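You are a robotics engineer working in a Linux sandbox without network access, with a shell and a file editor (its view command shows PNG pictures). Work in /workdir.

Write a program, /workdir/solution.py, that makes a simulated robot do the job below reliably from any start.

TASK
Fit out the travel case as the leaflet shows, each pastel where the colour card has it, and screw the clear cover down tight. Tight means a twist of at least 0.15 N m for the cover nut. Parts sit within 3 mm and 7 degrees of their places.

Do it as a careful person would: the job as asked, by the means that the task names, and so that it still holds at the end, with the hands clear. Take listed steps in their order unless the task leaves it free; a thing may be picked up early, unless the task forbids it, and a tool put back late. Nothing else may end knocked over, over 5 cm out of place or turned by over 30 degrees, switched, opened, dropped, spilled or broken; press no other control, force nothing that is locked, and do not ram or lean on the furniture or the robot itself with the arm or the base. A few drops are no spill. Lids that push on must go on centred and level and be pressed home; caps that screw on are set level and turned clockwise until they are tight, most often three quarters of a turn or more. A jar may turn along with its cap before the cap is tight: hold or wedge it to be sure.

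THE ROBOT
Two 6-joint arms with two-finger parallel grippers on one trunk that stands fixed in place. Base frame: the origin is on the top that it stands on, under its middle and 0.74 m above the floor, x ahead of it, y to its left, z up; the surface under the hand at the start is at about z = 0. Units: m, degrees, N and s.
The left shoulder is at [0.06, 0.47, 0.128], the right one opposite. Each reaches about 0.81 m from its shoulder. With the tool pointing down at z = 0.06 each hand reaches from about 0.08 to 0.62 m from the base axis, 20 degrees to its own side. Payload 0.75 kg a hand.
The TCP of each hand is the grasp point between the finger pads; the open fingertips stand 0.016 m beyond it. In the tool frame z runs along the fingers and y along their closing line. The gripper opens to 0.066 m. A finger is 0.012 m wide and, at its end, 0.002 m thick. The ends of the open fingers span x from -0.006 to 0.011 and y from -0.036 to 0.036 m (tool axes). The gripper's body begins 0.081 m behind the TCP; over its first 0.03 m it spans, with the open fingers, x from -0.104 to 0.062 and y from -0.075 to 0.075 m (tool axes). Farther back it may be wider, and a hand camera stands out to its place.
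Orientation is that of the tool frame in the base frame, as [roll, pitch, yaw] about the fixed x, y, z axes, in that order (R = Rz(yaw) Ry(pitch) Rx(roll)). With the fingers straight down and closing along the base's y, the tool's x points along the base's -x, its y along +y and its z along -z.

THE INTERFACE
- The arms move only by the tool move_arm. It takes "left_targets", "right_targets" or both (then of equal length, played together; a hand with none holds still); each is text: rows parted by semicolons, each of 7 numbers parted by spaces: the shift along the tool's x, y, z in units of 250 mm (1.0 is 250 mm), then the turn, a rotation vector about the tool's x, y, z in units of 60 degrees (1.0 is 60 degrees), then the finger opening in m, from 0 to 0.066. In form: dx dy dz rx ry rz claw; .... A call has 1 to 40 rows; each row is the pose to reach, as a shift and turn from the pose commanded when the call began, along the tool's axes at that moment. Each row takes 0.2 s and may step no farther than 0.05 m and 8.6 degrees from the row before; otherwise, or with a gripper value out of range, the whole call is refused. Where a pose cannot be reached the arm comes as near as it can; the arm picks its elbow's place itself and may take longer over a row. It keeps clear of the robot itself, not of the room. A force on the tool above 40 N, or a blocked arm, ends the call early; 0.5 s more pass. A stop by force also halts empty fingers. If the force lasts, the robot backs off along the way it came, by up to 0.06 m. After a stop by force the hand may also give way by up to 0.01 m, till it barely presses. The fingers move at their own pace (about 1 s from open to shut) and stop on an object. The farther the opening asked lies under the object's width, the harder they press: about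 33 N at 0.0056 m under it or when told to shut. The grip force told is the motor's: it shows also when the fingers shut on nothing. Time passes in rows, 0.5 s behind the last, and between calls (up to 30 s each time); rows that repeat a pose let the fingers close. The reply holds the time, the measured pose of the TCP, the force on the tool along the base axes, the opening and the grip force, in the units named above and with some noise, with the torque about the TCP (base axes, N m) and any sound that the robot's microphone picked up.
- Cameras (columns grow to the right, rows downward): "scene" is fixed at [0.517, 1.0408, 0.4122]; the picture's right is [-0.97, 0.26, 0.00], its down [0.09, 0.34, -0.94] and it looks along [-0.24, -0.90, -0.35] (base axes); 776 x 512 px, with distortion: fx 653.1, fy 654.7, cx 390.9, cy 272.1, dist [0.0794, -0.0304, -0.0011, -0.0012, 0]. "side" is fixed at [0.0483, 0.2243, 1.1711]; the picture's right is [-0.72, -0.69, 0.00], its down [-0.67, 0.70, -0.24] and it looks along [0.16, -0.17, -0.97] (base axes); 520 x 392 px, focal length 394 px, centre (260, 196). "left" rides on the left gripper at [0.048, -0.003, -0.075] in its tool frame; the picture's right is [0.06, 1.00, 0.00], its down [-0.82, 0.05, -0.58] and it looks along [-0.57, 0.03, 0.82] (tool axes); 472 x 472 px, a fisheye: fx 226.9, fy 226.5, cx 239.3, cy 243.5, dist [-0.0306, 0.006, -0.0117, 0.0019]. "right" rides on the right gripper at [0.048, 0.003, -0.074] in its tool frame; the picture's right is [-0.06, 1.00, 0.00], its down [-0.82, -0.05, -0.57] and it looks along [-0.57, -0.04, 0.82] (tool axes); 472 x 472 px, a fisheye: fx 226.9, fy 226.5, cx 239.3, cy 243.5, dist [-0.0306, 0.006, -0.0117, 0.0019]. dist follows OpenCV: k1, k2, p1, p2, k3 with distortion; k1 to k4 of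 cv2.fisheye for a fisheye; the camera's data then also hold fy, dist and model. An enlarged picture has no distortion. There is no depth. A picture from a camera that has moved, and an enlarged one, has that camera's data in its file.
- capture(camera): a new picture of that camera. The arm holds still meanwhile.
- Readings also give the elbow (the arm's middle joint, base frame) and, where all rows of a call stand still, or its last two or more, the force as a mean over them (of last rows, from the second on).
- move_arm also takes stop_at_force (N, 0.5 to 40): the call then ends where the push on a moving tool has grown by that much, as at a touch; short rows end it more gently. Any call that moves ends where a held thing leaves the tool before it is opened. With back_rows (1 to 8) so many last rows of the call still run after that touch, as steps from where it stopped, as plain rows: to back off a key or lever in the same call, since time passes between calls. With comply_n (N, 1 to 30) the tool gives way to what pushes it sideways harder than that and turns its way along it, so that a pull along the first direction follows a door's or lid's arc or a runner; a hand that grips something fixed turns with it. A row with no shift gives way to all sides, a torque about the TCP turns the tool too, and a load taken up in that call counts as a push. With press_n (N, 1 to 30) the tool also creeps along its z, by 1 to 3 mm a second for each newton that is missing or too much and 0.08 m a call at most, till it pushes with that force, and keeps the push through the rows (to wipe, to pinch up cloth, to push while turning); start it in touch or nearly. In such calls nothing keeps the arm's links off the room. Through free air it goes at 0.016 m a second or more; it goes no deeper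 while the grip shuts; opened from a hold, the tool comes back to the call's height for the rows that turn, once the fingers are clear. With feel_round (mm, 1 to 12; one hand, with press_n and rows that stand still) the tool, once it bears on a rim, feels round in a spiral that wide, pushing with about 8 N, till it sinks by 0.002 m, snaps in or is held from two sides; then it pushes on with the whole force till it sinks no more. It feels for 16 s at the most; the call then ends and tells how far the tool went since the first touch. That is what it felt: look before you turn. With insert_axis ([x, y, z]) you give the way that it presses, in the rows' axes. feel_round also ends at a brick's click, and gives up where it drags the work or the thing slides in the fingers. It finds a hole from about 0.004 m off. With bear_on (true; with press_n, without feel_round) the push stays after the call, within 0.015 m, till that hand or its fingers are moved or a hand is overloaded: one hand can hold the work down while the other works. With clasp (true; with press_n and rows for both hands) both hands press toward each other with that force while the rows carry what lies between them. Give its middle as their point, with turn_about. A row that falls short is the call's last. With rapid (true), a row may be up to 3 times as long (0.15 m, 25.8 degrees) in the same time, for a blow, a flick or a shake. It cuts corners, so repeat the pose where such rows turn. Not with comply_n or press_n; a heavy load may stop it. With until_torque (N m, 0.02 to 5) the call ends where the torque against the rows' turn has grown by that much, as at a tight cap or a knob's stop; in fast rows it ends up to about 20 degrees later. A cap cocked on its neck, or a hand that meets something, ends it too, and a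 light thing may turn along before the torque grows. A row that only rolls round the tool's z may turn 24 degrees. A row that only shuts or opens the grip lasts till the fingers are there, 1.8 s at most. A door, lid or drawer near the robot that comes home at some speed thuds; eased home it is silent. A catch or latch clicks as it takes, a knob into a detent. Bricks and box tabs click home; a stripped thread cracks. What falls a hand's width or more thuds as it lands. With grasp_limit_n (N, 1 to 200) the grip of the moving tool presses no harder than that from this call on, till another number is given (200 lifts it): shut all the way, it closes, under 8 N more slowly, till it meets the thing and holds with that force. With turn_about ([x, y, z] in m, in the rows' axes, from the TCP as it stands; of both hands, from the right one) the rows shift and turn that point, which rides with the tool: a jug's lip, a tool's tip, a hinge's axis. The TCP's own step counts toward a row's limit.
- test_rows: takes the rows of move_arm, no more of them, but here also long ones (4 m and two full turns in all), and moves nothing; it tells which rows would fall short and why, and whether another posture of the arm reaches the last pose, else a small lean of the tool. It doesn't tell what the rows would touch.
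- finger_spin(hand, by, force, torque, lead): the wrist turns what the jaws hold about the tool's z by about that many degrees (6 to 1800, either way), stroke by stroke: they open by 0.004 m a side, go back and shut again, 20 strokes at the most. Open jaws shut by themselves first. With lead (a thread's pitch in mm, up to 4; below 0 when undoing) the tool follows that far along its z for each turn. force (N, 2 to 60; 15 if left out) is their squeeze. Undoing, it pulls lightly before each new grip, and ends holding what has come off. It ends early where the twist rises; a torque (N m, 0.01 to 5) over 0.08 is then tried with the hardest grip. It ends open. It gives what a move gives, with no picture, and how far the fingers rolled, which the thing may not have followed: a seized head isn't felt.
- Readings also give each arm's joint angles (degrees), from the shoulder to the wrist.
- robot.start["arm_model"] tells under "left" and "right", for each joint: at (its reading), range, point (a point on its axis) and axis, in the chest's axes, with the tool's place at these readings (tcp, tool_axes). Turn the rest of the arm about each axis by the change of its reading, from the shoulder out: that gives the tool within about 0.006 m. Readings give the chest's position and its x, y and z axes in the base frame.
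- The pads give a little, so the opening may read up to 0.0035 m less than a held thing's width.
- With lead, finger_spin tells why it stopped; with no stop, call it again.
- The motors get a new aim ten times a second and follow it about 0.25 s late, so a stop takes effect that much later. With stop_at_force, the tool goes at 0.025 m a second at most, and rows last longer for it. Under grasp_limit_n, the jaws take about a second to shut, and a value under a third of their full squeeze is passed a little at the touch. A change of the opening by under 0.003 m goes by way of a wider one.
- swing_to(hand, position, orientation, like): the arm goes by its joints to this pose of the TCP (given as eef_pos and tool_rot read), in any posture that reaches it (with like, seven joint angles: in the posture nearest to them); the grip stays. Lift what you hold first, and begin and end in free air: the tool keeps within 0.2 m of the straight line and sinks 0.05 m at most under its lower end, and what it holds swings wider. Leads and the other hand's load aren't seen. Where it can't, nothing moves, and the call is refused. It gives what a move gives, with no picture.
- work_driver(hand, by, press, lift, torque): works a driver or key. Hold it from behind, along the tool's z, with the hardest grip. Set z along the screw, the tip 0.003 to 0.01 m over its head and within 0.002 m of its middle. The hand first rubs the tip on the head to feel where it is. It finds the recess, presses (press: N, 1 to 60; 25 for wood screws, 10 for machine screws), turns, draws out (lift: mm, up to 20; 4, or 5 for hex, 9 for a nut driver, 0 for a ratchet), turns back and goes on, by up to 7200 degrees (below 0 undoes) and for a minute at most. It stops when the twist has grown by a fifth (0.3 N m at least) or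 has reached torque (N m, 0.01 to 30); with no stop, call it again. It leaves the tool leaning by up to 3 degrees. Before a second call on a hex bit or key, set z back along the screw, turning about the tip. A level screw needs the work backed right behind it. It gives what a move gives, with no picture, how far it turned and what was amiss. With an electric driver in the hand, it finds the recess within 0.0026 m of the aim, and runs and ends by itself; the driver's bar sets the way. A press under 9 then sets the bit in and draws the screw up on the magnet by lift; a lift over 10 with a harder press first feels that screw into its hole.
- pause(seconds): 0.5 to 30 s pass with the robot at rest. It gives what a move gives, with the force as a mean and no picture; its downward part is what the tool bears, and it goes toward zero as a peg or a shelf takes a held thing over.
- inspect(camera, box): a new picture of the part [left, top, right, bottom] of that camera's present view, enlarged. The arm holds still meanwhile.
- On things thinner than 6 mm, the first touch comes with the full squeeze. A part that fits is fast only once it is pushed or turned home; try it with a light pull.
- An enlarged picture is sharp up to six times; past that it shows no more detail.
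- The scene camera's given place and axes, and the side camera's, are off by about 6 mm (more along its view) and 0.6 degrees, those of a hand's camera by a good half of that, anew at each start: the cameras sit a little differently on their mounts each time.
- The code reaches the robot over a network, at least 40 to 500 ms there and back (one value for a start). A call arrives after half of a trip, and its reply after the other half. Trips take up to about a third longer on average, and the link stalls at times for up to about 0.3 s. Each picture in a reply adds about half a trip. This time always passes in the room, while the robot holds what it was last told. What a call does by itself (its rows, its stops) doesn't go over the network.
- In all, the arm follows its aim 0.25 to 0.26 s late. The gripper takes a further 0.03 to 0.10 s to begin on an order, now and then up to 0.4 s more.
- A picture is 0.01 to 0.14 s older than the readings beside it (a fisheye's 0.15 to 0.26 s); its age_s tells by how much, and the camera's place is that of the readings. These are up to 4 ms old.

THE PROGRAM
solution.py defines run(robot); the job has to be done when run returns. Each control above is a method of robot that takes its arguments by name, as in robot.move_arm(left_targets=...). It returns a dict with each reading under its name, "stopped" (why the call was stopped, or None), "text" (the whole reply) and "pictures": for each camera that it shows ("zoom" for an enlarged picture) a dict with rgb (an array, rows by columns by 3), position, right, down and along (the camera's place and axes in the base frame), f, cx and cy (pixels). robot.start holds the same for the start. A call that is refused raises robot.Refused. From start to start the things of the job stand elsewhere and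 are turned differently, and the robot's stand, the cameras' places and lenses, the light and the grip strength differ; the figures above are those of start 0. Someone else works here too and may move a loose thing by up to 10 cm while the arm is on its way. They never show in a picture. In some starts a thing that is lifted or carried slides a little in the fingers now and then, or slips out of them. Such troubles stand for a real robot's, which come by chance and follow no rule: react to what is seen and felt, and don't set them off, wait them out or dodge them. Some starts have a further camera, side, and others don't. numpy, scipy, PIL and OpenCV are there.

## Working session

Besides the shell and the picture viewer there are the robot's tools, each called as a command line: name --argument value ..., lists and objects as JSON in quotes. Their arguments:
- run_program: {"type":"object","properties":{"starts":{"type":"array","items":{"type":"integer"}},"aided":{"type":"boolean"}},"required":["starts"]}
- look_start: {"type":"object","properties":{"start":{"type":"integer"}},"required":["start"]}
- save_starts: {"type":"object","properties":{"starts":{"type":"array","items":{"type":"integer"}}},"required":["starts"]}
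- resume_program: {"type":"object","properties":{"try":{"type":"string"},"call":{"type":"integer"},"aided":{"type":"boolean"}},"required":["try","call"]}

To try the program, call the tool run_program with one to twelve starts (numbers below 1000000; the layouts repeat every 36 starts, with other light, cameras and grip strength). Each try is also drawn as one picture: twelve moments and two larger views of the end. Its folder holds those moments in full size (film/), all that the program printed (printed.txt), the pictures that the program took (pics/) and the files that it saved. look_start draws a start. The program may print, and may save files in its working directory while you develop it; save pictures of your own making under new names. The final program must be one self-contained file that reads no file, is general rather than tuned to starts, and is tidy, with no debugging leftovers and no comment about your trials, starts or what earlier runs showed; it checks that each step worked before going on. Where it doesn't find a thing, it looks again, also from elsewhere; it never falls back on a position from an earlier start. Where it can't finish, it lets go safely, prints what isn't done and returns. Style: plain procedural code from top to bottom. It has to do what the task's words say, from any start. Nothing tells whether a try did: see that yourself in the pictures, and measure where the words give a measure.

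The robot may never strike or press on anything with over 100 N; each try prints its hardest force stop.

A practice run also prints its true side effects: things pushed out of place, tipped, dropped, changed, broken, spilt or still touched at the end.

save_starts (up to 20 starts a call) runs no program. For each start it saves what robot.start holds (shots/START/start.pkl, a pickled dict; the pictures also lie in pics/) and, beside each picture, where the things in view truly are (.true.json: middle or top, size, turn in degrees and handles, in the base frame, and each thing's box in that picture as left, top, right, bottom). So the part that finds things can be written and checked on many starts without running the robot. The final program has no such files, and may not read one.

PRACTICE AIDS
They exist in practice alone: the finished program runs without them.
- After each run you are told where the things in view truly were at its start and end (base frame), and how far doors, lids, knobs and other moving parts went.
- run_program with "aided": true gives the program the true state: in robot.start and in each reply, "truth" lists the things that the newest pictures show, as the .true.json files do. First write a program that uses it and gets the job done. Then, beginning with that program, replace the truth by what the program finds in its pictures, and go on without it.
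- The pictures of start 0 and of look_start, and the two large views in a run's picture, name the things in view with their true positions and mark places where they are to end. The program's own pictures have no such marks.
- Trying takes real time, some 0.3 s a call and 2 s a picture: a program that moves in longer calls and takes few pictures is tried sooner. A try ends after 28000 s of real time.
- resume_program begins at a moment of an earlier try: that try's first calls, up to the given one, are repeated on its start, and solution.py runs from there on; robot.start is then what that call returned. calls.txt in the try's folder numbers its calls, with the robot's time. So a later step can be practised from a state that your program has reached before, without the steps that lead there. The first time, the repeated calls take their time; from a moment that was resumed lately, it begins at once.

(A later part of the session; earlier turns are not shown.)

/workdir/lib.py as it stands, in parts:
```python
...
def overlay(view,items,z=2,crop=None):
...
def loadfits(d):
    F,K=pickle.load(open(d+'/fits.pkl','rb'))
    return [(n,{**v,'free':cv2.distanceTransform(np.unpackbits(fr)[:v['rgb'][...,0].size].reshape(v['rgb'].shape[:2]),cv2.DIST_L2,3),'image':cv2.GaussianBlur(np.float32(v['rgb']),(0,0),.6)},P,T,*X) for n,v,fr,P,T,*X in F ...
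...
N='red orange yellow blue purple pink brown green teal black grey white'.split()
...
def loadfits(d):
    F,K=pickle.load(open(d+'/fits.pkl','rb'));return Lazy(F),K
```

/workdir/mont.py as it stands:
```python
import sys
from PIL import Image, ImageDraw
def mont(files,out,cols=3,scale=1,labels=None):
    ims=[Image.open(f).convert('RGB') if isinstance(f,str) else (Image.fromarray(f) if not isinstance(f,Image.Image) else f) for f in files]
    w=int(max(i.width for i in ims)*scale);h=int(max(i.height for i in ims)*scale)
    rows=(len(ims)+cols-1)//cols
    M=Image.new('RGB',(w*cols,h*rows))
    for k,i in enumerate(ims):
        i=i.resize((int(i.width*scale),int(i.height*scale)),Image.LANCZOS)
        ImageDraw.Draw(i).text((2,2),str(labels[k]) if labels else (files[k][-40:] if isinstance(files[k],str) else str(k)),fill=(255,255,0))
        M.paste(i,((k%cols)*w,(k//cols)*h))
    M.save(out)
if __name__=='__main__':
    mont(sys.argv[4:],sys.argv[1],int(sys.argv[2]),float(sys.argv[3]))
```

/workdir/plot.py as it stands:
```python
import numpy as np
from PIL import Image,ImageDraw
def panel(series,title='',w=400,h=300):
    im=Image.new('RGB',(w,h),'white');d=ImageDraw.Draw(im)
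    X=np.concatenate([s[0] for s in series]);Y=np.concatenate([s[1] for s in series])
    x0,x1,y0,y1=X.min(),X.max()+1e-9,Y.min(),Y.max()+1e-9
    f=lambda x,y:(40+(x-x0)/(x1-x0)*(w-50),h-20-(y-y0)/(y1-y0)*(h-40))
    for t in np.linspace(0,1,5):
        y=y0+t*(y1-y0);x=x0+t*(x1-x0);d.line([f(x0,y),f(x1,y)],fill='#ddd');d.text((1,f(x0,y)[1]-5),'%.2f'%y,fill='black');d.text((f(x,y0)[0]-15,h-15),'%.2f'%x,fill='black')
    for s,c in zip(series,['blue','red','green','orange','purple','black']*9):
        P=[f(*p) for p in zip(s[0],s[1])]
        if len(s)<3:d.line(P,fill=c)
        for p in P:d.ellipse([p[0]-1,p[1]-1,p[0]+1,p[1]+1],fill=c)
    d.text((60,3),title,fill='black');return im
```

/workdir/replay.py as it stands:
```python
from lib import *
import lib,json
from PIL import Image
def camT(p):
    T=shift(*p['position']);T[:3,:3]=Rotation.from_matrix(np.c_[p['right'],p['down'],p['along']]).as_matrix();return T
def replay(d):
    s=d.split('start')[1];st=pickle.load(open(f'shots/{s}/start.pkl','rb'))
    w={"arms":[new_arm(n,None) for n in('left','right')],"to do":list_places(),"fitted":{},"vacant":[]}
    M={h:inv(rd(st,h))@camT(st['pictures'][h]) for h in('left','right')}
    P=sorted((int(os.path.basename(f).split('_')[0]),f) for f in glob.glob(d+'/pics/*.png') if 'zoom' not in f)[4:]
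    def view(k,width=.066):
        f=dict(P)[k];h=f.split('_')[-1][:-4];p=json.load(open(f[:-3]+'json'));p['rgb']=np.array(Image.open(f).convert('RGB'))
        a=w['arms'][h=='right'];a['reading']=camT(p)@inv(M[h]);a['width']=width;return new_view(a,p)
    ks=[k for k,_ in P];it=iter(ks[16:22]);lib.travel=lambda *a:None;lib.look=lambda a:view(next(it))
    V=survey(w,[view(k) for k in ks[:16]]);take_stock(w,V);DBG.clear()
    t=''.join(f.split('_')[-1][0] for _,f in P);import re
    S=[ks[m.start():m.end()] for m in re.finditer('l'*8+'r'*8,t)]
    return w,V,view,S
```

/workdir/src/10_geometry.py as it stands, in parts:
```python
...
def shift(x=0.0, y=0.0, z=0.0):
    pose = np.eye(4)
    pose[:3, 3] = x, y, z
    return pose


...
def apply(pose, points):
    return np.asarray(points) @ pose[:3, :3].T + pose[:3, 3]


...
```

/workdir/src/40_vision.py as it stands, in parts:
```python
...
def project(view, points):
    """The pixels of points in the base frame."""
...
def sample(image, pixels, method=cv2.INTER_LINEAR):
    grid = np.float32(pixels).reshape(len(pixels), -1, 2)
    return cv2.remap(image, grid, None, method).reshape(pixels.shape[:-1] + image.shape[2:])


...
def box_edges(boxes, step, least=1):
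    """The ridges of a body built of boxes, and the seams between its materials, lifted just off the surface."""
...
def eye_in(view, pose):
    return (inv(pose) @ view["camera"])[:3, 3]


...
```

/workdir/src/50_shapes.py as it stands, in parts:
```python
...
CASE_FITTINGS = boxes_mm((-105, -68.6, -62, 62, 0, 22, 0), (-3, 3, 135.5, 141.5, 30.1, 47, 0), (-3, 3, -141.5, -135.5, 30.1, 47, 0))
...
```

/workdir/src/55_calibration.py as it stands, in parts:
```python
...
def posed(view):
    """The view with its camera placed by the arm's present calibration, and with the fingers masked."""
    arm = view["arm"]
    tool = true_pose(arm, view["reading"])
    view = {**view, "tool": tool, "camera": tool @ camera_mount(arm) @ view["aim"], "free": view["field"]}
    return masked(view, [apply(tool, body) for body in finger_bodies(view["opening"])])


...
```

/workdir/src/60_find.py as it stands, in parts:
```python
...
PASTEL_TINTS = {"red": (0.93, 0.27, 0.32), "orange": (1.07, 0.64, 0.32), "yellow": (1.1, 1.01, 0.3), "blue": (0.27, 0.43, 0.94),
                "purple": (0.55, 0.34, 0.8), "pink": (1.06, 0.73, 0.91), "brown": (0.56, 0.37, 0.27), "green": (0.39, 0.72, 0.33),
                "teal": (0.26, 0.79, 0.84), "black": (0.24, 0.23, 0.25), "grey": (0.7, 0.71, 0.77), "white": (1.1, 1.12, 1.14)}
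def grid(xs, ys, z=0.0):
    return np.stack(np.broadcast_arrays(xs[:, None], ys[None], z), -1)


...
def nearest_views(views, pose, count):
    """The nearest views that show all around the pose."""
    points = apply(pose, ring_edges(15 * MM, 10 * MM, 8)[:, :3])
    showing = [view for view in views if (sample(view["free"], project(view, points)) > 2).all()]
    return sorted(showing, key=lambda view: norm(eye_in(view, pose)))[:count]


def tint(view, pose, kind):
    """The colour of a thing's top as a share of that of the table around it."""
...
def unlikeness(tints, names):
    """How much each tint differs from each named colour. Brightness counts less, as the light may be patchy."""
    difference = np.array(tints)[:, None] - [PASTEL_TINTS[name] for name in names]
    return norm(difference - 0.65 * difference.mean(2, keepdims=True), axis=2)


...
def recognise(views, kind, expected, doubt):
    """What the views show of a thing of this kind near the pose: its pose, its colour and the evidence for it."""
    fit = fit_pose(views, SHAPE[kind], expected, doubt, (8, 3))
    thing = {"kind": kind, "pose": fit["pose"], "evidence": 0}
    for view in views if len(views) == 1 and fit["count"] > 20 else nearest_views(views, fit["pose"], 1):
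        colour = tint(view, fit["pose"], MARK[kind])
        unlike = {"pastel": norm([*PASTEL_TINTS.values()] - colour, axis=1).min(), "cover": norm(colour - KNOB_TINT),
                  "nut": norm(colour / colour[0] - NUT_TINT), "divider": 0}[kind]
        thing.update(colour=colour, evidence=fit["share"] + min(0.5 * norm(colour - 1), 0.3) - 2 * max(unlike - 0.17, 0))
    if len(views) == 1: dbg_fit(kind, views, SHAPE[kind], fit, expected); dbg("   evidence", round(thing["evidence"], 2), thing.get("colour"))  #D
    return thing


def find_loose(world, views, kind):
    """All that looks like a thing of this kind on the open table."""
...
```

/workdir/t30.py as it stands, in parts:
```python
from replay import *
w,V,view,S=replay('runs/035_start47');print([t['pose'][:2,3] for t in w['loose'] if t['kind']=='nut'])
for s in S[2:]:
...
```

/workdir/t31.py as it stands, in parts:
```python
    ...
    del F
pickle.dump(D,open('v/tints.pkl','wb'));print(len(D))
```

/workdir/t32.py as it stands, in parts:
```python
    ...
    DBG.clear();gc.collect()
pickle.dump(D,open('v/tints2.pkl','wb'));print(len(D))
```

```bash
cd /workdir && cat > t34.py <<'E'
from replay import *
w,V,view,S=replay('runs/035_start61')
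print([s[0] for s in S])
tr=json.load(open(sorted(glob.glob('shots/61/pics/*scene.true.json'))[0]))
for t in (tr if isinstance(tr,list) else tr.get('things',tr)): print(str(t)[:150])
for t in w['loose']: print(t['kind'],t['pose'][:3,3]*1e3,t.get('colour'),t.get('evidence'))
print()
for t in find_loose(w,V,'pastel'): print(t['pose'][:3,3]*1e3,t.get('colour'),round(t.get('evidence'),2))
pickle.dump((w,V),open('v/w61.pkl','wb'))
E
python3 t34.py
```

```text
[5, 321, 601]
{'name': 'case divider', 'centre': [0.146, 0.15, 0.015], 'size': [0.005, 0.126, 0.022], 'yaw': 0.0, 'tilt': 0, 'foot_top_z': [0.004, 0.027], 'box': [3
{'name': 'case divider', 'centre': [0.18, 0.15, 0.015], 'size': [0.005, 0.126, 0.022], 'yaw': 0.0, 'tilt': 0, 'foot_top_z': [0.004, 0.027], 'box': [38
{'name': 'case divider', 'centre': [0.214, 0.15, 0.015], 'size': [0.005, 0.126, 0.022], 'yaw': 0.0, 'tilt': 0, 'foot_top_z': [0.004, 0.027], 'box': [3
{'name': 'yellow half stick', 'centre': [0.446, 0.106, 0.008], 'size': [0.045, 0.017, 0.017], 'yaw': 70.0, 'tilt': 0, 'foot_top_z': [0.0, 0.017], 'box
{'name': 'orange half stick', 'centre': [0.081, -0.326, 0.008], 'size': [0.045, 0.017, 0.017], 'yaw': -112.0, 'tilt': 0, 'foot_top_z': [0.0, 0.017], '
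{'name': 'red half stick', 'centre': [0.238, -0.168, 0.012], 'size': [0.045, 0.017, 0.017], 'yaw': 30.0, 'tilt': 0, 'foot_top_z': [0.004, 0.021], 'box
{'name': 'pink half stick', 'centre': [0.338, -0.344, 0.008], 'size': [0.045, 0.017, 0.017], 'yaw': -81.0, 'tilt': 0, 'foot_top_z': [0.0, 0.017], 'box
{'name': 'purple half stick', 'centre': [0.431, -0.203, 0.008], 'size': [0.045, 0.017, 0.017], 'yaw': 52.0, 'tilt': 0, 'foot_top_z': [0.0, 0.017], 'bo
{'name': 'blue half stick', 'centre': [0.224, -0.257, 0.012], 'size': [0.045, 0.017, 0.017], 'yaw': -77.0, 'tilt': 0, 'foot_top_z': [0.004, 0.021], 'b
{'name': 'teal half stick', 'centre': [0.344, -0.202, 0.012], 'size': [0.045, 0.017, 0.017], 'yaw': -26.0, 'tilt': 0, 'foot_top_z': [0.004, 0.021], 'b
{'name': 'green half stick', 'centre': [0.318, -0.067, 0.012], 'size': [0.045, 0.017, 0.017], 'yaw': 117.0, 'tilt': 0, 'foot_top_z': [0.004, 0.021], '
{'name': 'brown half stick', 'centre': [0.454, -0.042, 0.008], 'size': [0.045, 0.017, 0.017], 'yaw': 139.0, 'tilt': 0, 'foot_top_z': [0.0, 0.017], 'bo
{'name': 'white half stick', 'centre': [0.46, -0.296, 0.008], 'size': [0.045, 0.017, 0.017], 'yaw': 131.0, 'tilt': 0, 'foot_top_z': [0.0, 0.017], 'box
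{'name': 'grey half stick', 'centre': [0.182, 0.061, 0.008], 'size': [0.045, 0.017, 0.017], 'yaw': -173.0, 'tilt': 0, 'foot_top_z': [0.0, 0.017], 'box
{'name': 'black half stick', 'centre': [0.125, -0.177, 0.008], 'size': [0.045, 0.017, 0.017], 'yaw': -110.0, 'tilt': 0, 'foot_top_z': [0.0, 0.017], 'b
{'name': 'clear case cover', 'centre': [0.251, 0.533, 0.011], 'size': [0.295, 0.137, 0.022], 'yaw': -67.0, 'tilt': 0, 'foot_top_z': [0.0, 0.022], 'box
divider [215.08 147.11   4.  ] None None
divider [181.08 147.45   4.  ] None None
divider [147.08 147.8    4.  ] None None
cover [255.34 530.76   1.06] [0.58 0.46 0.4 ] 1.6558403
pastel [447.33 100.78   0.4 ] [1.15 1.04 0.25] 1.6515323
nut [174.82 240.08  -0.44] [0.7  0.55 0.18] 1.6000899
pastel [ 340.64 -206.      3.62] [0.26 0.83 0.95] 1.5716412
pastel [ 428.43 -208.26   -0.84] [0.65 0.37 0.81] 1.4602638
pastel [ 235.7  -170.79    4.03] [0.92 0.26 0.34] 1.4522506
pastel [ 122.67 -178.28   -1.07] [0.22 0.2  0.22] 1.4185282
pastel [ 220.6  -259.11    4.39] [0.26 0.43 1.07] 1.4133798
nut [143.71  -2.49  -1.07] [1.35 1.28 0.63] 1.402249608042751
pastel [  76.36 -327.15   -0.27] [1.13 0.63 0.31] 1.3756204
pastel [316.72 -70.39   4.3 ] [0.35 0.67 0.31] 1.3625139
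pastel [452.87 -48.14  -0.1 ] [0.68 0.44 0.31] 1.1486013
pastel [182.29  58.48  -2.16] [0.73 0.75 0.8 ] 1.1117065
pastel [ 455.26 -300.61   -0.48] [1.09 1.12 1.17] 0.9515322
pastel [ 383.97 -562.65    0.18] [0.53 0.43 0.34] 0.756439

[ 122.67 -178.28   -1.07] [0.22 0.2  0.22] 1.42
[ 340.64 -206.      3.62] [0.26 0.83 0.95] 1.57
[447.33 100.78   0.4 ] [1.15 1.04 0.25] 1.65
[ 220.6  -259.11    4.39] [0.26 0.43 1.07] 1.41
[  76.36 -327.15   -0.27] [1.13 0.63 0.31] 1.38
[ 235.7  -170.79    4.03] [0.92 0.26 0.34] 1.45
[316.72 -70.39   4.3 ] [0.35 0.67 0.31] 1.36
[ 428.43 -208.26   -0.84] [0.65 0.37 0.81] 1.46
[ 455.26 -300.61   -0.48] [1.09 1.12 1.17] 0.95
[182.29  58.48  -2.16] [0.73 0.75 0.8 ] 1.11
[452.87 -48.14  -0.1 ] [0.68 0.44 0.31] 1.15
[ 383.97 -562.65    0.18] [0.53 0.43 0.34] 0.76
[ 331.5  -346.38    2.12] [1.06 0.77 0.95] 0.66
[ 509.48 -564.66    0.37] [0.5  0.38 0.25] 0.65
[ 542.43 -564.94    0.68] [0.45 0.38 0.31] 0.59
[ 368.12 -564.19   -1.14] [0.62 0.45 0.29] 0.64
[ 186.19 -565.12   -1.12] [0.31 0.21 0.11] 0.62
[ 334.24 -347.86    0.03] [1.   0.79 0.96] 0.57
```

```bash
cd /workdir && cat > t33.py <<'E'
from lib import *
D=[x for x in pickle.load(open('v/tints.pkl','rb'))+pickle.load(open('v/tints2.pkl','rb')) if not x[0].startswith('025')]
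R=np.array([PASTEL_TINTS[n] for n in N])
for d,m,f,c in D:
    if m in('orange','yellow') and d in('029_start37','033_start63','034_start26','024_start18','035_start47'): print(d,m,*np.array(f[:3]+c))
def old(T): return unlikeness(T,N)
def new(T,k=.4):
    T=np.array(T)[:,None];s=norm(T,axis=2)/norm(R,axis=1)
    return np.hypot(norm(T/norm(T,axis=2,keepdims=True)-R/norm(R,axis=1,keepdims=True),axis=2),k*np.log(s))
def multi(T):
    return np.min([old(np.array(T)/s)+p for s,p in((1,0),(1.5,.12),(.7,.12))],0)
rng=np.random.default_rng(0)
for nm,fn_,pw in (('old',old,1),('old2',old,2),('new',new,1),('new2',new,2),('multi',multi,1)):
    worst=[]
    for d in sorted({x[0] for x in D}):
        X=[x for x in D if x[0]==d];idx=[N.index(x[1]) for x in X]
        C=[np.minimum(fn_([t for t in x[2][:1]+x[3] if new([t])[0,i]<.3]),.4)**pw for x,i in zip(X,idx)]
        for a in range(len(X)):
            for b in range(a):
                i,j=idx[a],idx[b]
                m=(C[a][:,j]-C[a][:,i]).min()+(C[b][:,i]-C[b][:,j]).min()
                worst.append((round(m/(2*np.minimum(fn_([R[i]])[0,j],.4)**pw),2),d,N[i],N[j]))
    print(nm,[(float(a),*b) for a,*b in sorted(worst)[:6]])
E
python3 t33.py
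```

```text
024_start18 orange [1.01 0.69 0.45] [1.   0.7  0.46] [0.99 0.71 0.49] [1.   0.7  0.48]
024_start18 yellow [1.13 1.16 0.52] [1.12 1.18 0.55] [1.07 1.16 0.54] [1.07 1.08 0.48]
029_start37 orange [1.04 0.78 0.54] [1.05 0.75 0.52] [1.   0.78 0.57] [1.   0.77 0.56]
029_start37 yellow [1.   0.96 0.39] [1.   0.97 0.42] [0.98 0.91 0.42] [1.02 0.93 0.28]
033_start63 orange [1.   0.7  0.43] [1.   0.71 0.46] [1.   0.71 0.46] [1.01 0.7  0.44]
033_start63 yellow [1.   1.   0.58] [1.03 1.   0.41] [1.01 1.03 0.63] [1.   1.   0.56]
034_start26 orange [1.11 0.78 0.5 ] [1.1  0.75 0.46] [1.13 0.79 0.5 ]
034_start26 yellow [1.02 1.05 0.58] [1.01 1.05 0.6 ] [1.03 1.05 0.6 ]
035_start47 orange [1.04 0.63 0.32] [1.06 0.65 0.33] [1.09 0.69 0.35]
035_start47 yellow [1.01 1.   0.51] [1.02 0.99 0.46] [1.   0.98 0.5 ]
old [(0.08, '033_start51', 'white', 'pink'), (0.24, '029_start37', 'brown', 'red'), (0.26, '033_start51', 'grey', 'pink'), (0.31, '029_start37', 'brown', 'orange'), (0.36, '033_start63', 'white', 'grey'), (0.39, '033_start63', 'yellow', 'orange')]
old2 [(0.07, '033_start51', 'white', 'pink'), (0.19, '033_start51', 'grey', 'pink'), (0.25, '029_start37', 'brown', 'red'), (0.33, '029_start37', 'brown', 'orange'), (0.38, '033_start63', 'white', 'grey'), (0.48, '033_start63', 'brown', 'orange')]
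new [(0.08, '033_start51', 'white', 'pink'), (0.32, '033_start51', 'grey', 'pink'), (0.33, '029_start37', 'brown', 'orange'), (0.36, '033_start63', 'white', 'grey'), (0.39, '034_start26', 'yellow', 'orange'), (0.4, '033_start63', 'yellow', 'orange')]
new2 [(0.06, '033_start51', 'white', 'pink'), (0.3, '033_start51', 'grey', 'pink'), (0.38, '033_start63', 'white', 'grey'), (0.43, '029_start37', 'brown', 'orange'), (0.5, '029_start37', 'pink', 'orange'), (0.5, '033_start63', 'brown', 'orange')]
multi [(0.08, '033_start51', 'white', 'pink'), (0.2, '029_start37', 'brown', 'orange'), (0.21, '033_start51', 'grey', 'pink'), (0.31, '029_start37', 'brown', 'red'), (0.33, '033_start63', 'brown', 'orange'), (0.39, '033_start63', 'yellow', 'orange')]
```

```bash
cd /workdir && cat > t35.py <<'E'
from lib import *
D=pickle.load(open('v/tints.pkl','rb'))
print([x for x in D if x[0]=='033_start51' and x[1] in('pink','white')])
F,K=loadfits('runs/033_start51');ims=[]
for i in range(len(F)):
    if F.F[i][0]=='pastel' and norm(eye_in(F.F[i][1],F.F[i][4]))<.19:
        n,v,P,Q,*X=F[i];print(i,tint(v,Q,'pastel'),Q[:3,3]*1e3);ims.append(cv2.resize(v['rgb'],(300,300)))
ims+=[ims[0]*0]*(-len(ims)%5)
cv2.imwrite('v/a.png',np.vstack([np.hstack(ims[k:k+5]) for k in range(0,len(ims),5)])[...,::-1])
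E
python3 t35.py
```

```text
[('033_start51', 'pink', [array([1.11, 0.8 , 0.99], dtype=float32), array([1.13, 0.78, 0.97], dtype=float32), array([1.05, 0.79, 0.97], dtype=float32), array([1.  , 0.79, 0.95], dtype=float32), array([1.11, 0.76, 0.94], dtype=float32)], [array([1.04, 1.05, 1.05], dtype=float32)]), ('033_start51', 'white', [array([1.14, 1.15, 1.17], dtype=float32), array([1.15, 1.16, 1.18], dtype=float32), array([1.01, 1.07, 1.19], dtype=float32), array([1.09, 1.13, 1.18], dtype=float32), array([1.09, 1.11, 1.14], dtype=float32)], [array([1.12, 1.12, 1.15], dtype=float32)])]
43 [0.94 0.27 0.33] [ 434.39 -296.94    3.52]
45 [0.93 0.28 0.33] [139.35  -0.38  -0.37]
52 [1.12 0.65 0.34] [516.22  87.8    0.12]
59 [1.04 0.97 0.33] [114.48 -50.42   0.49]
66 [0.23 0.36 0.82] [ 181.72 -278.77    0.59]
68 [0.26 0.42 0.93] [113.76   0.02  -0.25]
75 [0.58 0.35 0.73] [ 180.56 -176.84   -0.18]
82 [1.04 1.05 1.05] [ 509.08 -126.94   -0.45]
84 [1.03 0.78 0.96] [519.51 -55.88  -0.41]
86 [1.04 0.72 0.88] [ 88.28 125.49  -0.13]
93 [0.57 0.36 0.26] [194.58  -8.31  -0.04]
100 [0.36 0.67 0.29] [ 330.02 -427.71   -0.15]
107 [0.29 0.84 0.92] [ 274.2  -101.59    3.68]
114 [0.23 0.22 0.24] [ 450.93 -368.6    -1.36]
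121 [0.71 0.72 0.79] [ 228.55 -380.18    0.66]
128 [1.12 1.12 1.15] [ 523.97 -227.12    0.4 ]
```

View /workdir/v/a.png

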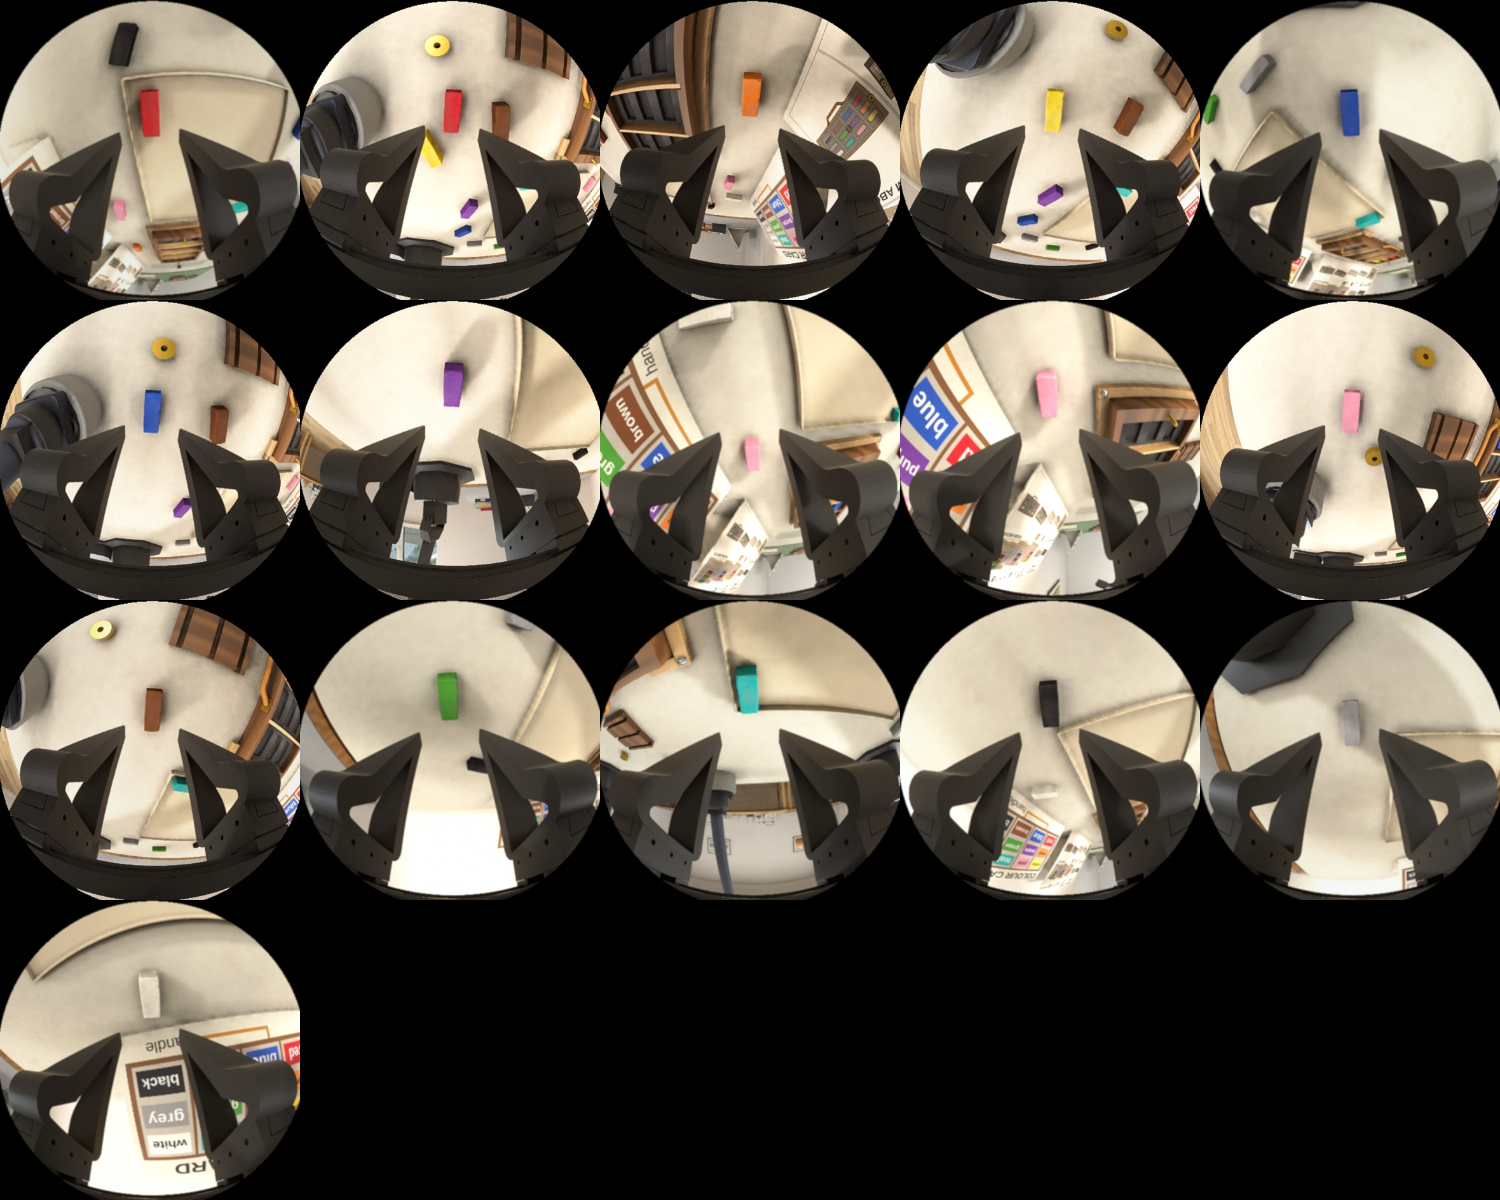

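```bash
cd /workdir && cat > t36.py <<'E'
from replay import *
w,V,view,S=replay('runs/035_start47')
V2=[posed(view(k)) for k in S[-4]]
pickle.dump((w,V2),open('v/w47.pkl','wb'))
T=w['case']@shift(-.091,.03)
ims=[]
for v in nearest_views(V2,T,2)+[posed(view(k)) for k in (21,22,23,24) ]:
    ims.append(overlay(v,[apply(w['case'],box_edges(CASE_FITTINGS[:1]+[0,0,0,0,0,0,1],.002)[:,:3])],3,(T[:3,3],600)))
cv2.imwrite('v/a.png',np.vstack([np.hstack(ims[k:k+3]) for k in (0,3)])[...,::-1])
E
python3 t36.py
```

```text
Traceback (most recent call last):
  File "/workdir/t36.py", line 7, in <module>
    for v in nearest_views(V2,T,2)+[posed(view(k)) for k in (21,22,23,24) ]:
                                          ~~~~^^^
  File "/workdir/replay.py", line 12, in view
    f=dict(P)[k];h=f.split('_')[-1][:-4];p=json.load(open(f[:-3]+'json'));p['rgb']=np.array(Image.open(f).convert('RGB'))
      ~~~~~~~^^^
KeyError: 22
```

View /workdir/v/a.png

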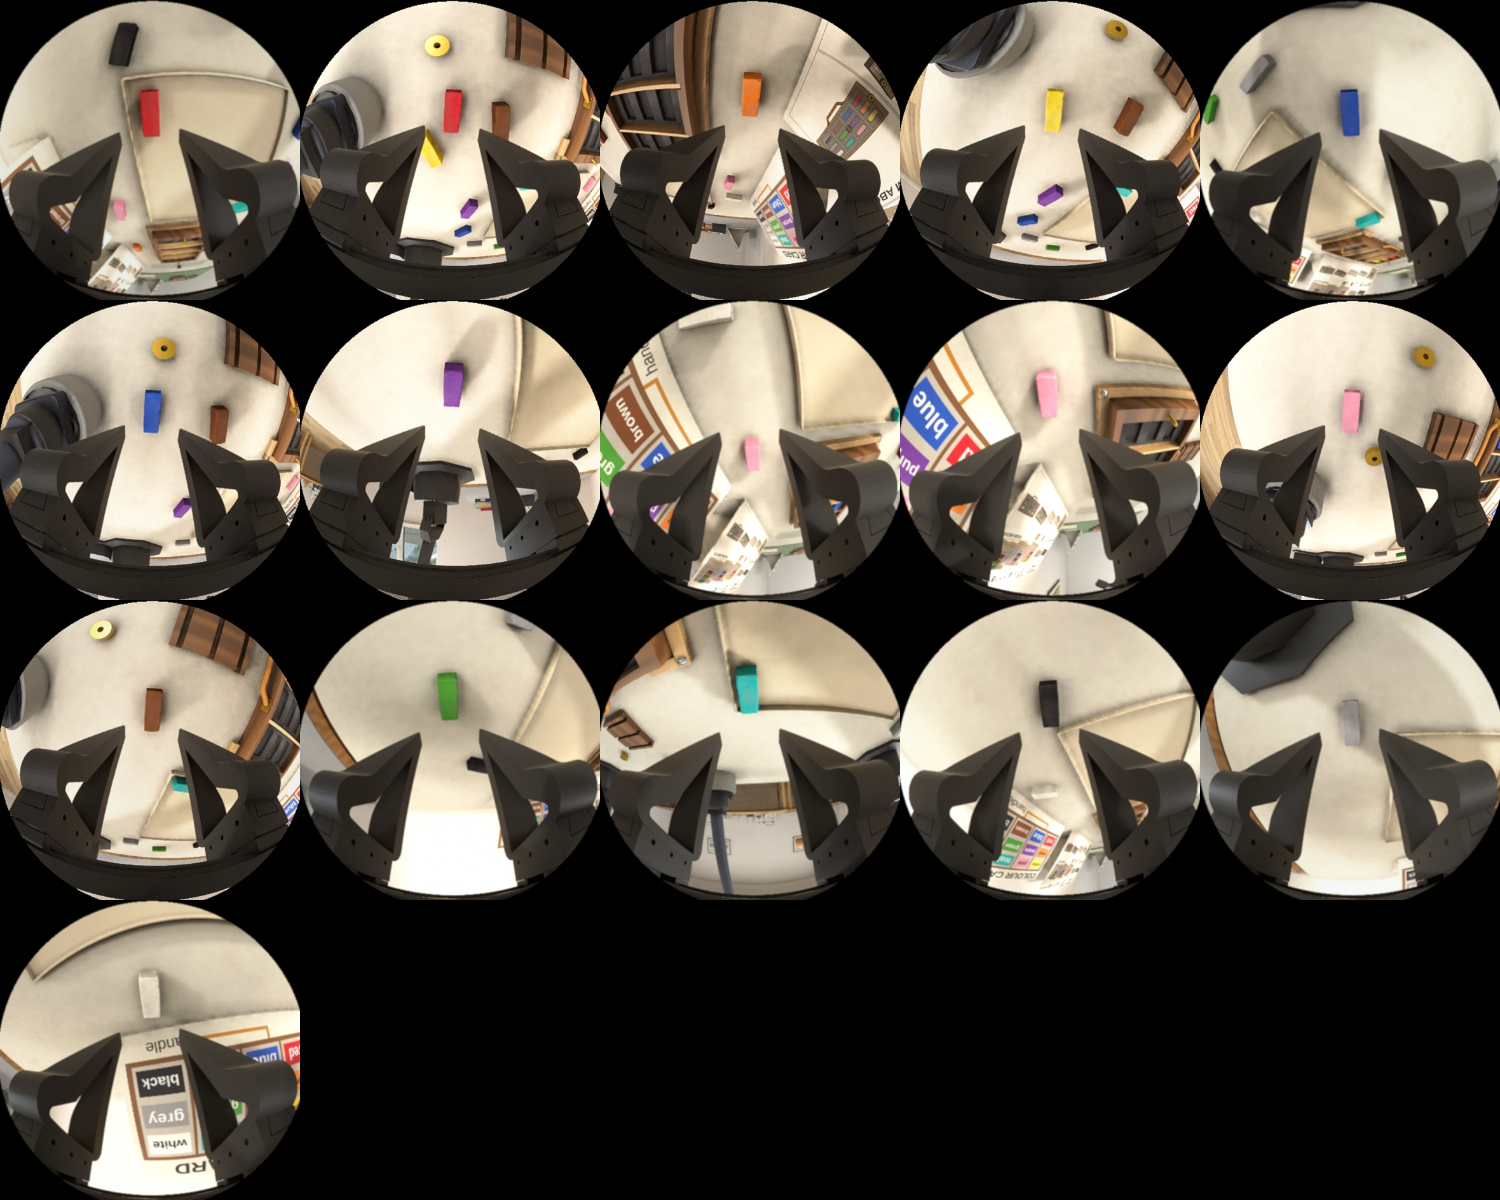

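```bash
cd /workdir && cat > t36.py <<'E'
from replay import *
w,V2=pickle.load(open('v/w47.pkl','rb'))
T=w['case']@shift(-.091,.03)
ims=[]
for v in nearest_views(V2,T,3):
    ims.append(overlay(v,[apply(w['case'],box_edges(CASE_FITTINGS[:1]+[0,0,0,0,0,0,1],.002)[:,:3])],4,(T[:3,3],600)))
F,K=loadfits('runs/033_start51');n=0
for i in range(len(F)):
    if F.F[i][0]=='case' and F.F[i][1]['camera'][2,3]<.21 and n<3:
        _,v,P,Q,*X=F[i];n+=1
        pts=apply(Q,grid(np.arange(-.03,-.15,-.0002),np.arange(.06,-.06,-.0002),.018))[:600,:600]
        im=sample(v['rgb'],project(v,pts),cv2.INTER_CUBIC);im[::50,::5]=im[::5,::50]=(0,255,0);ims.append(im)
cv2.imwrite('v/a.png',np.vstack([np.hstack(ims[k:k+3]) for k in (0,3)])[...,::-1])
E
python3 t36.py
```

```text
(no output)
```

View /workdir/v/a.png

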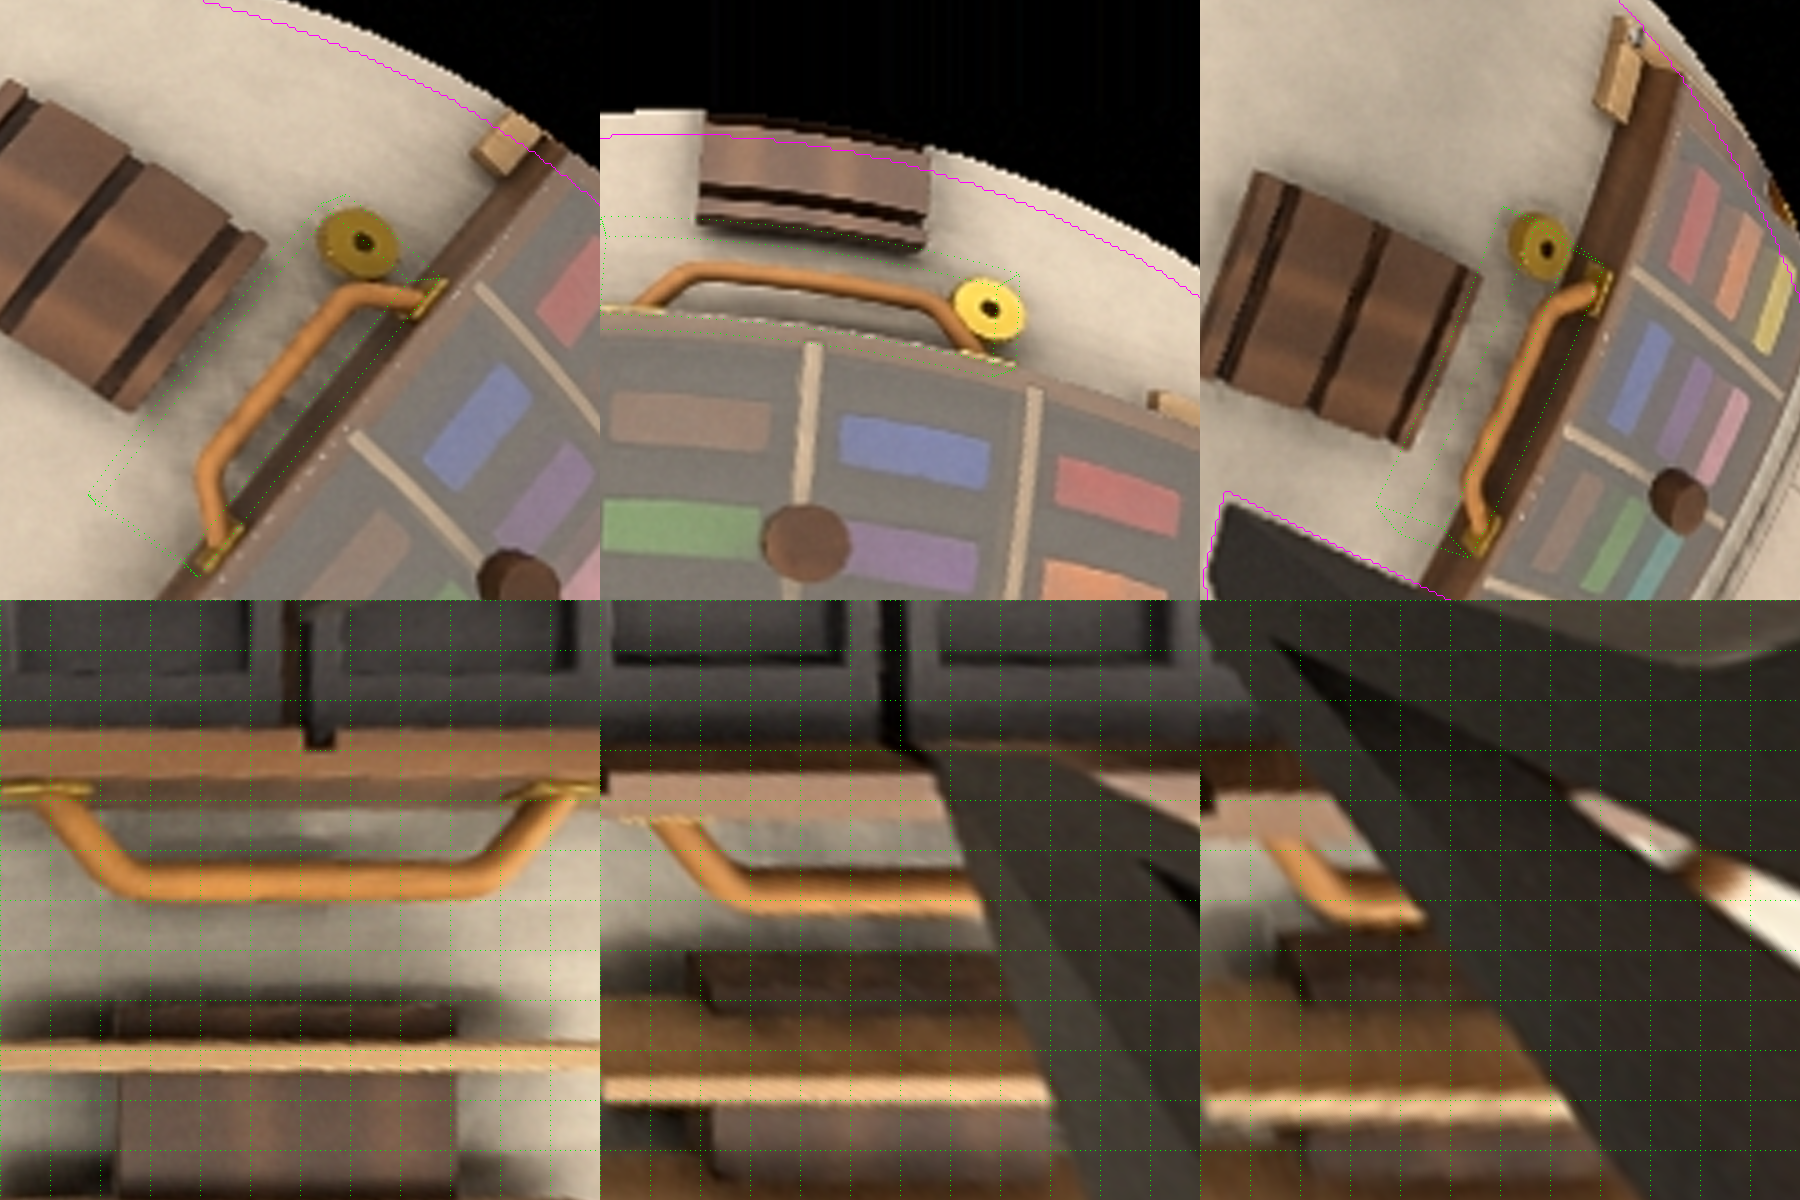

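```bash
cd /workdir && for d in runs/0{17,18,19,20,21,22,23,24,25,26,27,28,29,31,32,33,34}_*; do [ -f $d/dbg.txt ] && grep -H "DROPPED\|slipped" $d/dbg.txt | cut -c1-170; done; ls -d runs/* | cut -d_ -f1 | uniq -c | tail -22; cat exp4.py dev.py; for s in 57 61 65 69 71 47; do echo $s; head -c 300 runs/035_start$s/calls.txt | head -2; done; tail -3 runs/035_start57/calls.txt | cut -c1-200
```

```text
runs/023_start11/dbg.txt:650 DROPPED the pastel slipped out of the fingers [513.24  51.06  61.8 ] [513.87  51.36   0.2 ] 0.0205
runs/023_start11/dbg.txt:751 DROPPED the cover slipped out of the fingers [311.5  529.67  19.55] [292.11 504.69   0.45] 0.0
runs/023_start13/dbg.txt:719 DROPPED the nut slipped out of the fingers [152.68 237.27  64.04] [150.84 239.04  -0.72] 0.0
runs/023_start4/dbg.txt:297 DROPPED the pastel slipped out of the fingers [ 585.18 -259.24   59.84] [ 586.1  -258.34   -2.  ] 0.0205
runs/023_start7/dbg.txt:416 DROPPED the pastel slipped out of the fingers [548.19 -68.89  60.5 ] [548.94 -68.29  -0.91] 0.0197
runs/024_start24/dbg.txt:923 TROUBLE the nut slipped out of the fingers
runs/024_start24/dbg.txt:923 DROPPED [105.23 222.32  55.91] [104.42 224.51  -0.23] 0.0
runs/025_start4/dbg.txt:222 TROUBLE the pastel slipped out of the fingers
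runs/025_start4/dbg.txt:222 DROPPED [303.6  109.51  62.9 ] [303.69 109.06  13.8 ] 0.0
runs/026_start22/dbg.txt:330 TROUBLE the pastel slipped out of the fingers
runs/026_start22/dbg.txt:330 DROPPED [113.96 -26.3   66.62] [115.01 -25.04  -0.36] 0.0
runs/029_start42/dbg.txt:511 TROUBLE the pastel slipped out of the fingers
runs/029_start42/dbg.txt:511 DROPPED [ 266.47 -399.38   60.81] [ 264.91 -399.6     2.35] 0.0203
runs/029_start42/dbg.txt:651 TROUBLE the cover slipped out of the fingers
runs/029_start42/dbg.txt:651 DROPPED [301.32 277.09  66.2 ] [302.79 275.25   0.41] 0.0062
runs/032_start0/dbg.txt:102 TROUBLE the divider slipped out of the fingers
runs/032_start0/dbg.txt:102 DROPPED [233.1   94.2   42.57] [230.59  97.2    4.87] 0.0
runs/032_start1/dbg.txt:62 TROUBLE the divider slipped out of the fingers
runs/032_start1/dbg.txt:62 DROPPED [263.07  98.31  39.1 ] [263.01  99.54   4.18] 0.0
runs/032_start2/dbg.txt:147 TROUBLE the divider slipped out of the fingers
runs/032_start2/dbg.txt:147 DROPPED [197.21   0.72  38.8 ] [196.39   0.44   4.28] 0.0
runs/032_start3/dbg.txt:137 TROUBLE the divider slipped out of the fingers
runs/032_start3/dbg.txt:137 DROPPED [197.47 102.76  40.22] [198.34 103.99   4.17] 0.0
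runs/032_start4/dbg.txt:62 TROUBLE the divider slipped out of the fingers
runs/032_start4/dbg.txt:62 DROPPED [219.16 149.14  41.19] [218.03 149.77   4.56] 0.0
runs/032_start5/dbg.txt:137 TROUBLE the divider slipped out of the fingers
runs/032_start5/dbg.txt:137 DROPPED [192.44 102.68  39.18] [192.49 102.93   3.36] 0.0
runs/032_start6/dbg.txt:145 TROUBLE the divider slipped out of the fingers
runs/032_start6/dbg.txt:145 DROPPED [192.71   4.91  38.43] [193.74   5.41   4.08] 0.0
runs/032_start7/dbg.txt:101 TROUBLE the divider slipped out of the fingers
runs/032_start7/dbg.txt:101 DROPPED [230.27 101.23  40.61] [228.89 101.87   4.07] 0.0
runs/033_start67/dbg.txt:140 TROUBLE the divider slipped out of the fingers
runs/033_start67/dbg.txt:140 DROPPED [149.45 145.64  56.47] [147.42 147.28   4.68] 0.0
      1 runs/013
      1 runs/014
      1 runs/015
     11 runs/016
      2 runs/017
      3 runs/018
      6 runs/019
      4 runs/020
      1 runs/021
      1 runs/022
     12 runs/023
     12 runs/024
     10 runs/025
     12 runs/026
      6 runs/027
      5 runs/028
     12 runs/029
      3 runs/031
      8 runs/032
     12 runs/033
      6 runs/034
     12 runs/035
_lp=list_places
def list_places(): return _lp()[:3]
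_tu=take_up;_n=[0]
def take_up(world, arm, thing, grip):
    _tu(world,arm,thing,grip);_n[0]+=1
    if _n[0]==1+int(abs(world['case'][0,3])*1e5)%3:
        glide(arm,shift(z=.035)@tool_of(arm));l=arm['load'];arm['load']=None;set_fingers(arm,.009);arm['load']=l;set_fingers(arm,0)


import pickle, time, traceback
LOG=[];TXT=[];FITS=[];KEEP={}
np.set_printoptions(precision=2,suppress=True,linewidth=200)
U=np.array([1e3]*3+[180/np.pi]*3)
def dbg(*a): TXT.append('%d '%(len(LOG)-1)+' '.join(str(x) for x in a))
def dbg_fit(name,views,shape,fit,expected):
    dbg('fit#%d'%len(FITS),name,fit['count'],round(fit['share'],2),untwist(inv(expected)@fit['pose'])*U)
    v=views[-1]
    FITS.append((name,{k:x for k,x in v.items() if k in('rgb','f','fy','cx','cy','dist','model','camera','tool')},np.packbits(v['free']>0),apply(fit['pose'],shape(eye_in(v,fit['pose']))[:,:3]).astype(np.float32),fit['pose'],expected))
class Spy:
    def __init__(s,r): s.r=r;s.start=r.start;s.Refused=r.Refused;LOG.append(('start',{},r.start))
    def __getattr__(s,n):
        def f(**k):
            try: x=getattr(s.r,n)(**k)
            except s.Refused as e: LOG.append((n,k,str(e)));dbg('REFUSED',n,e);raise
            LOG.append((n,k,{a:b for a,b in x.items() if a!='pictures'}))
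            if x.get('stopped'): dbg('STOPPED',x['stopped'])
            for a in x:
                if 'sound' in a or 'hear' in a: dbg('SOUND',a,x[a])
            return x
        return f
_run=run
_ts=take_stock
def slim(v): return {**{k:x for k,x in v.items() if k not in('image','free','field','arm')},'hand':v['arm']['name']}
def take_stock(world,views):
    import copy
    KEEP.setdefault('stock',[]).append((copy.deepcopy({**world,'arms':[{**a,'robot':None} for a in world['arms']]}),[slim(v) for v in views]));_ts(world,views)
def run(robot):
    t=time.time()
    try: _run(Spy(robot))
    except Exception: dbg(traceback.format_exc());raise
    finally:
        dbg('real time',round(time.time()-t),'cpu',round(time.process_time()))
        pickle.dump(LOG,open('log.pkl','wb'));pickle.dump((FITS,KEEP),open('fits.pkl','wb'));open('dbg.txt','w').write('\n'.join(TXT)+'\n')
57
1 1.4 s swing_to
2 3.7 s swing_to
61
1 1.7 s swing_to
2 3.8 s swing_to
65
1 1.5 s swing_to
2 3.6 s swing_to
69
1 1.8 s swing_to
2 3.7 s swing_to
71
1 1.7 s swing_to
2 3.5 s swing_to
47
1 1.7 s swing_to
2 3.4 s swing_to
1010 1900.8 s move_arm
1011 1900.9 s capture
1012 1905.5 s move_arm
```

```bash
cd /workdir && grep -n swing_to runs/035_start56/calls.txt | head; for s in 57 61 65 69 71 47; do echo $s $(grep swing_to runs/035_start$s/calls.txt | cut -d' ' -f1); done; cat > solution.py <<'E'
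def run(robot):
    print(robot.start["text"][:900])
    raise SystemExit
E
```

```text
1:1 1.5 s swing_to
2:2 3.3 s swing_to
306:306 561.9 s swing_to
370:370 669.5 s swing_to
434:434 775.7 s swing_to
497:497 882.8 s swing_to
1044:1044 1851.1 s swing_to
1160:1160 2123.6 s swing_to
57 1 2 876 1007
61 1 2 860 999
65 1 2 1007 1269
69 1 2 943 1058
71 1 2 897 1053
47 1 2 622 845 863
```

resume_program --try "035_start56" --call 304 --aided true

```text
start 56: the program ran to its end; ended at 559 s after 0 calls; force stops 0; side effects: case orange is still touched; picture: runs/037_start56/film.png
truly, at the start (base frame, m): case divider middle [0.196, 0.05, 0.015], turned 0.0 degrees; case divider middle [0.23, 0.05, 0.015], turned 0.0 degrees; case divider middle [0.264, 0.05, 0.015], turned 0.0 degrees; yellow half stick middle [0.269, -0.16, 0.012], turned 95.0 degrees; orange half stick middle [0.483, -0.272, 0.008], turned 115.0 degrees; red half stick middle [0.495, -0.344, 0.008], turned -149.0 degrees; pink half stick middle [0.496, -0.125, 0.008], turned -34.0 degrees; purple half stick middle [0.125, 0.038, 0.008], turned 85.0 degrees; blue half stick middle [0.556, -0.379, 0.008], turned -165.0 degrees; teal half stick middle [0.497, -0.184, 0.008], turned 145.0 degrees; green half stick middle [0.138, -0.247, 0.008], turned 94.0 degrees; brown half stick middle [0.22, -0.05, 0.008], turned -136.0 degrees; white half stick middle [0.506, -0.061, 0.008], turned -169.0 degrees; grey half stick middle [0.298, -0.466, 0.008], turned 16.0 degrees; black half stick middle [0.402, -0.267, 0.012], turned -135.0 degrees; clear case cover middle [0.363, 0.428, 0.011], turned -118.0 degrees
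truly, at the end (base frame, m): case divider middle [0.385, -0.016, 0.018], turned -90.0 degrees; case divider middle [0.385, 0.05, 0.018], turned 90.0 degrees; case divider middle [0.385, 0.116, 0.018], turned 90.0 degrees; yellow half stick middle [0.269, -0.16, 0.012], turned 95.0 degrees; orange half stick middle [0.118, -0.029, 0.012], turned 91.0 degrees; red half stick middle [0.35, 0.149, 0.018], turned 90.0 degrees; pink half stick middle [0.496, -0.125, 0.008], turned -34.0 degrees; purple half stick middle [0.125, 0.038, 0.008], turned 85.0 degrees; blue half stick middle [0.556, -0.379, 0.008], turned -165.0 degrees; teal half stick middle [0.497, -0.184, 0.008], turned 145.0 degrees; green half stick middle [0.138, -0.247, 0.008], turned 94.0 degrees; brown half stick middle [0.22, -0.05, 0.008], turned -136.0 degrees; white half stick middle [0.506, -0.061, 0.008], turned -169.0 degrees; grey half stick middle [0.298, -0.466, 0.008], turned 16.0 degrees; black half stick middle [0.402, -0.267, 0.012], turned -135.0 degrees; clear case cover middle [0.363, 0.428, 0.011], turned -118.0 degrees
t: 558.6
left_eef_pos: [0.3253, 0.4483, 0.2359]
left_tool_rot: [-176.9, -11.0, -179.1]
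left_force: [1.0, 0.7, -0.1]
left_torque: [0.02, -0.08, 0.01]
left_grip_width: 0.0659
left_grasp_force: 0.2
left_joint angles: [2.0, -10.6, 0.0, 101.0, 3.8, 100.4, 3.4]
left_elbow: [0.0632, 0.4701, 0.434]
right_eef_pos: [0.1095, -0.01, 0.0215]
right_tool_rot: [-175.9, 2.5, -85.8]
right_force: [0.3, 1.0, 1.5]
right_torque: [-0.07, 0.02, -0.05]
right_grip_width: 0.0162
right_grasp_force: 13.1
right_joint angles: [85.4, 27.3, 0.0, 92.0, -4.3, 57.8, -6.5]
right_elbow: [0.075, -0.2801, 0.3671]
right hand out of reach, approached as far as the arm can: row 2 (row 2: the arm would meet the robot's body; short by 0.005 m and 0.0 degrees)
right joints allow a turn about the tool's z of: [180.0, -50.0]
chest position: [-0.0001, -0.0, 0.1279]
chest axes: [[1.0, 0.0, 0.0], [0.0, 1.0, 0.0], [0.0, 0.0, 1.0]]
```

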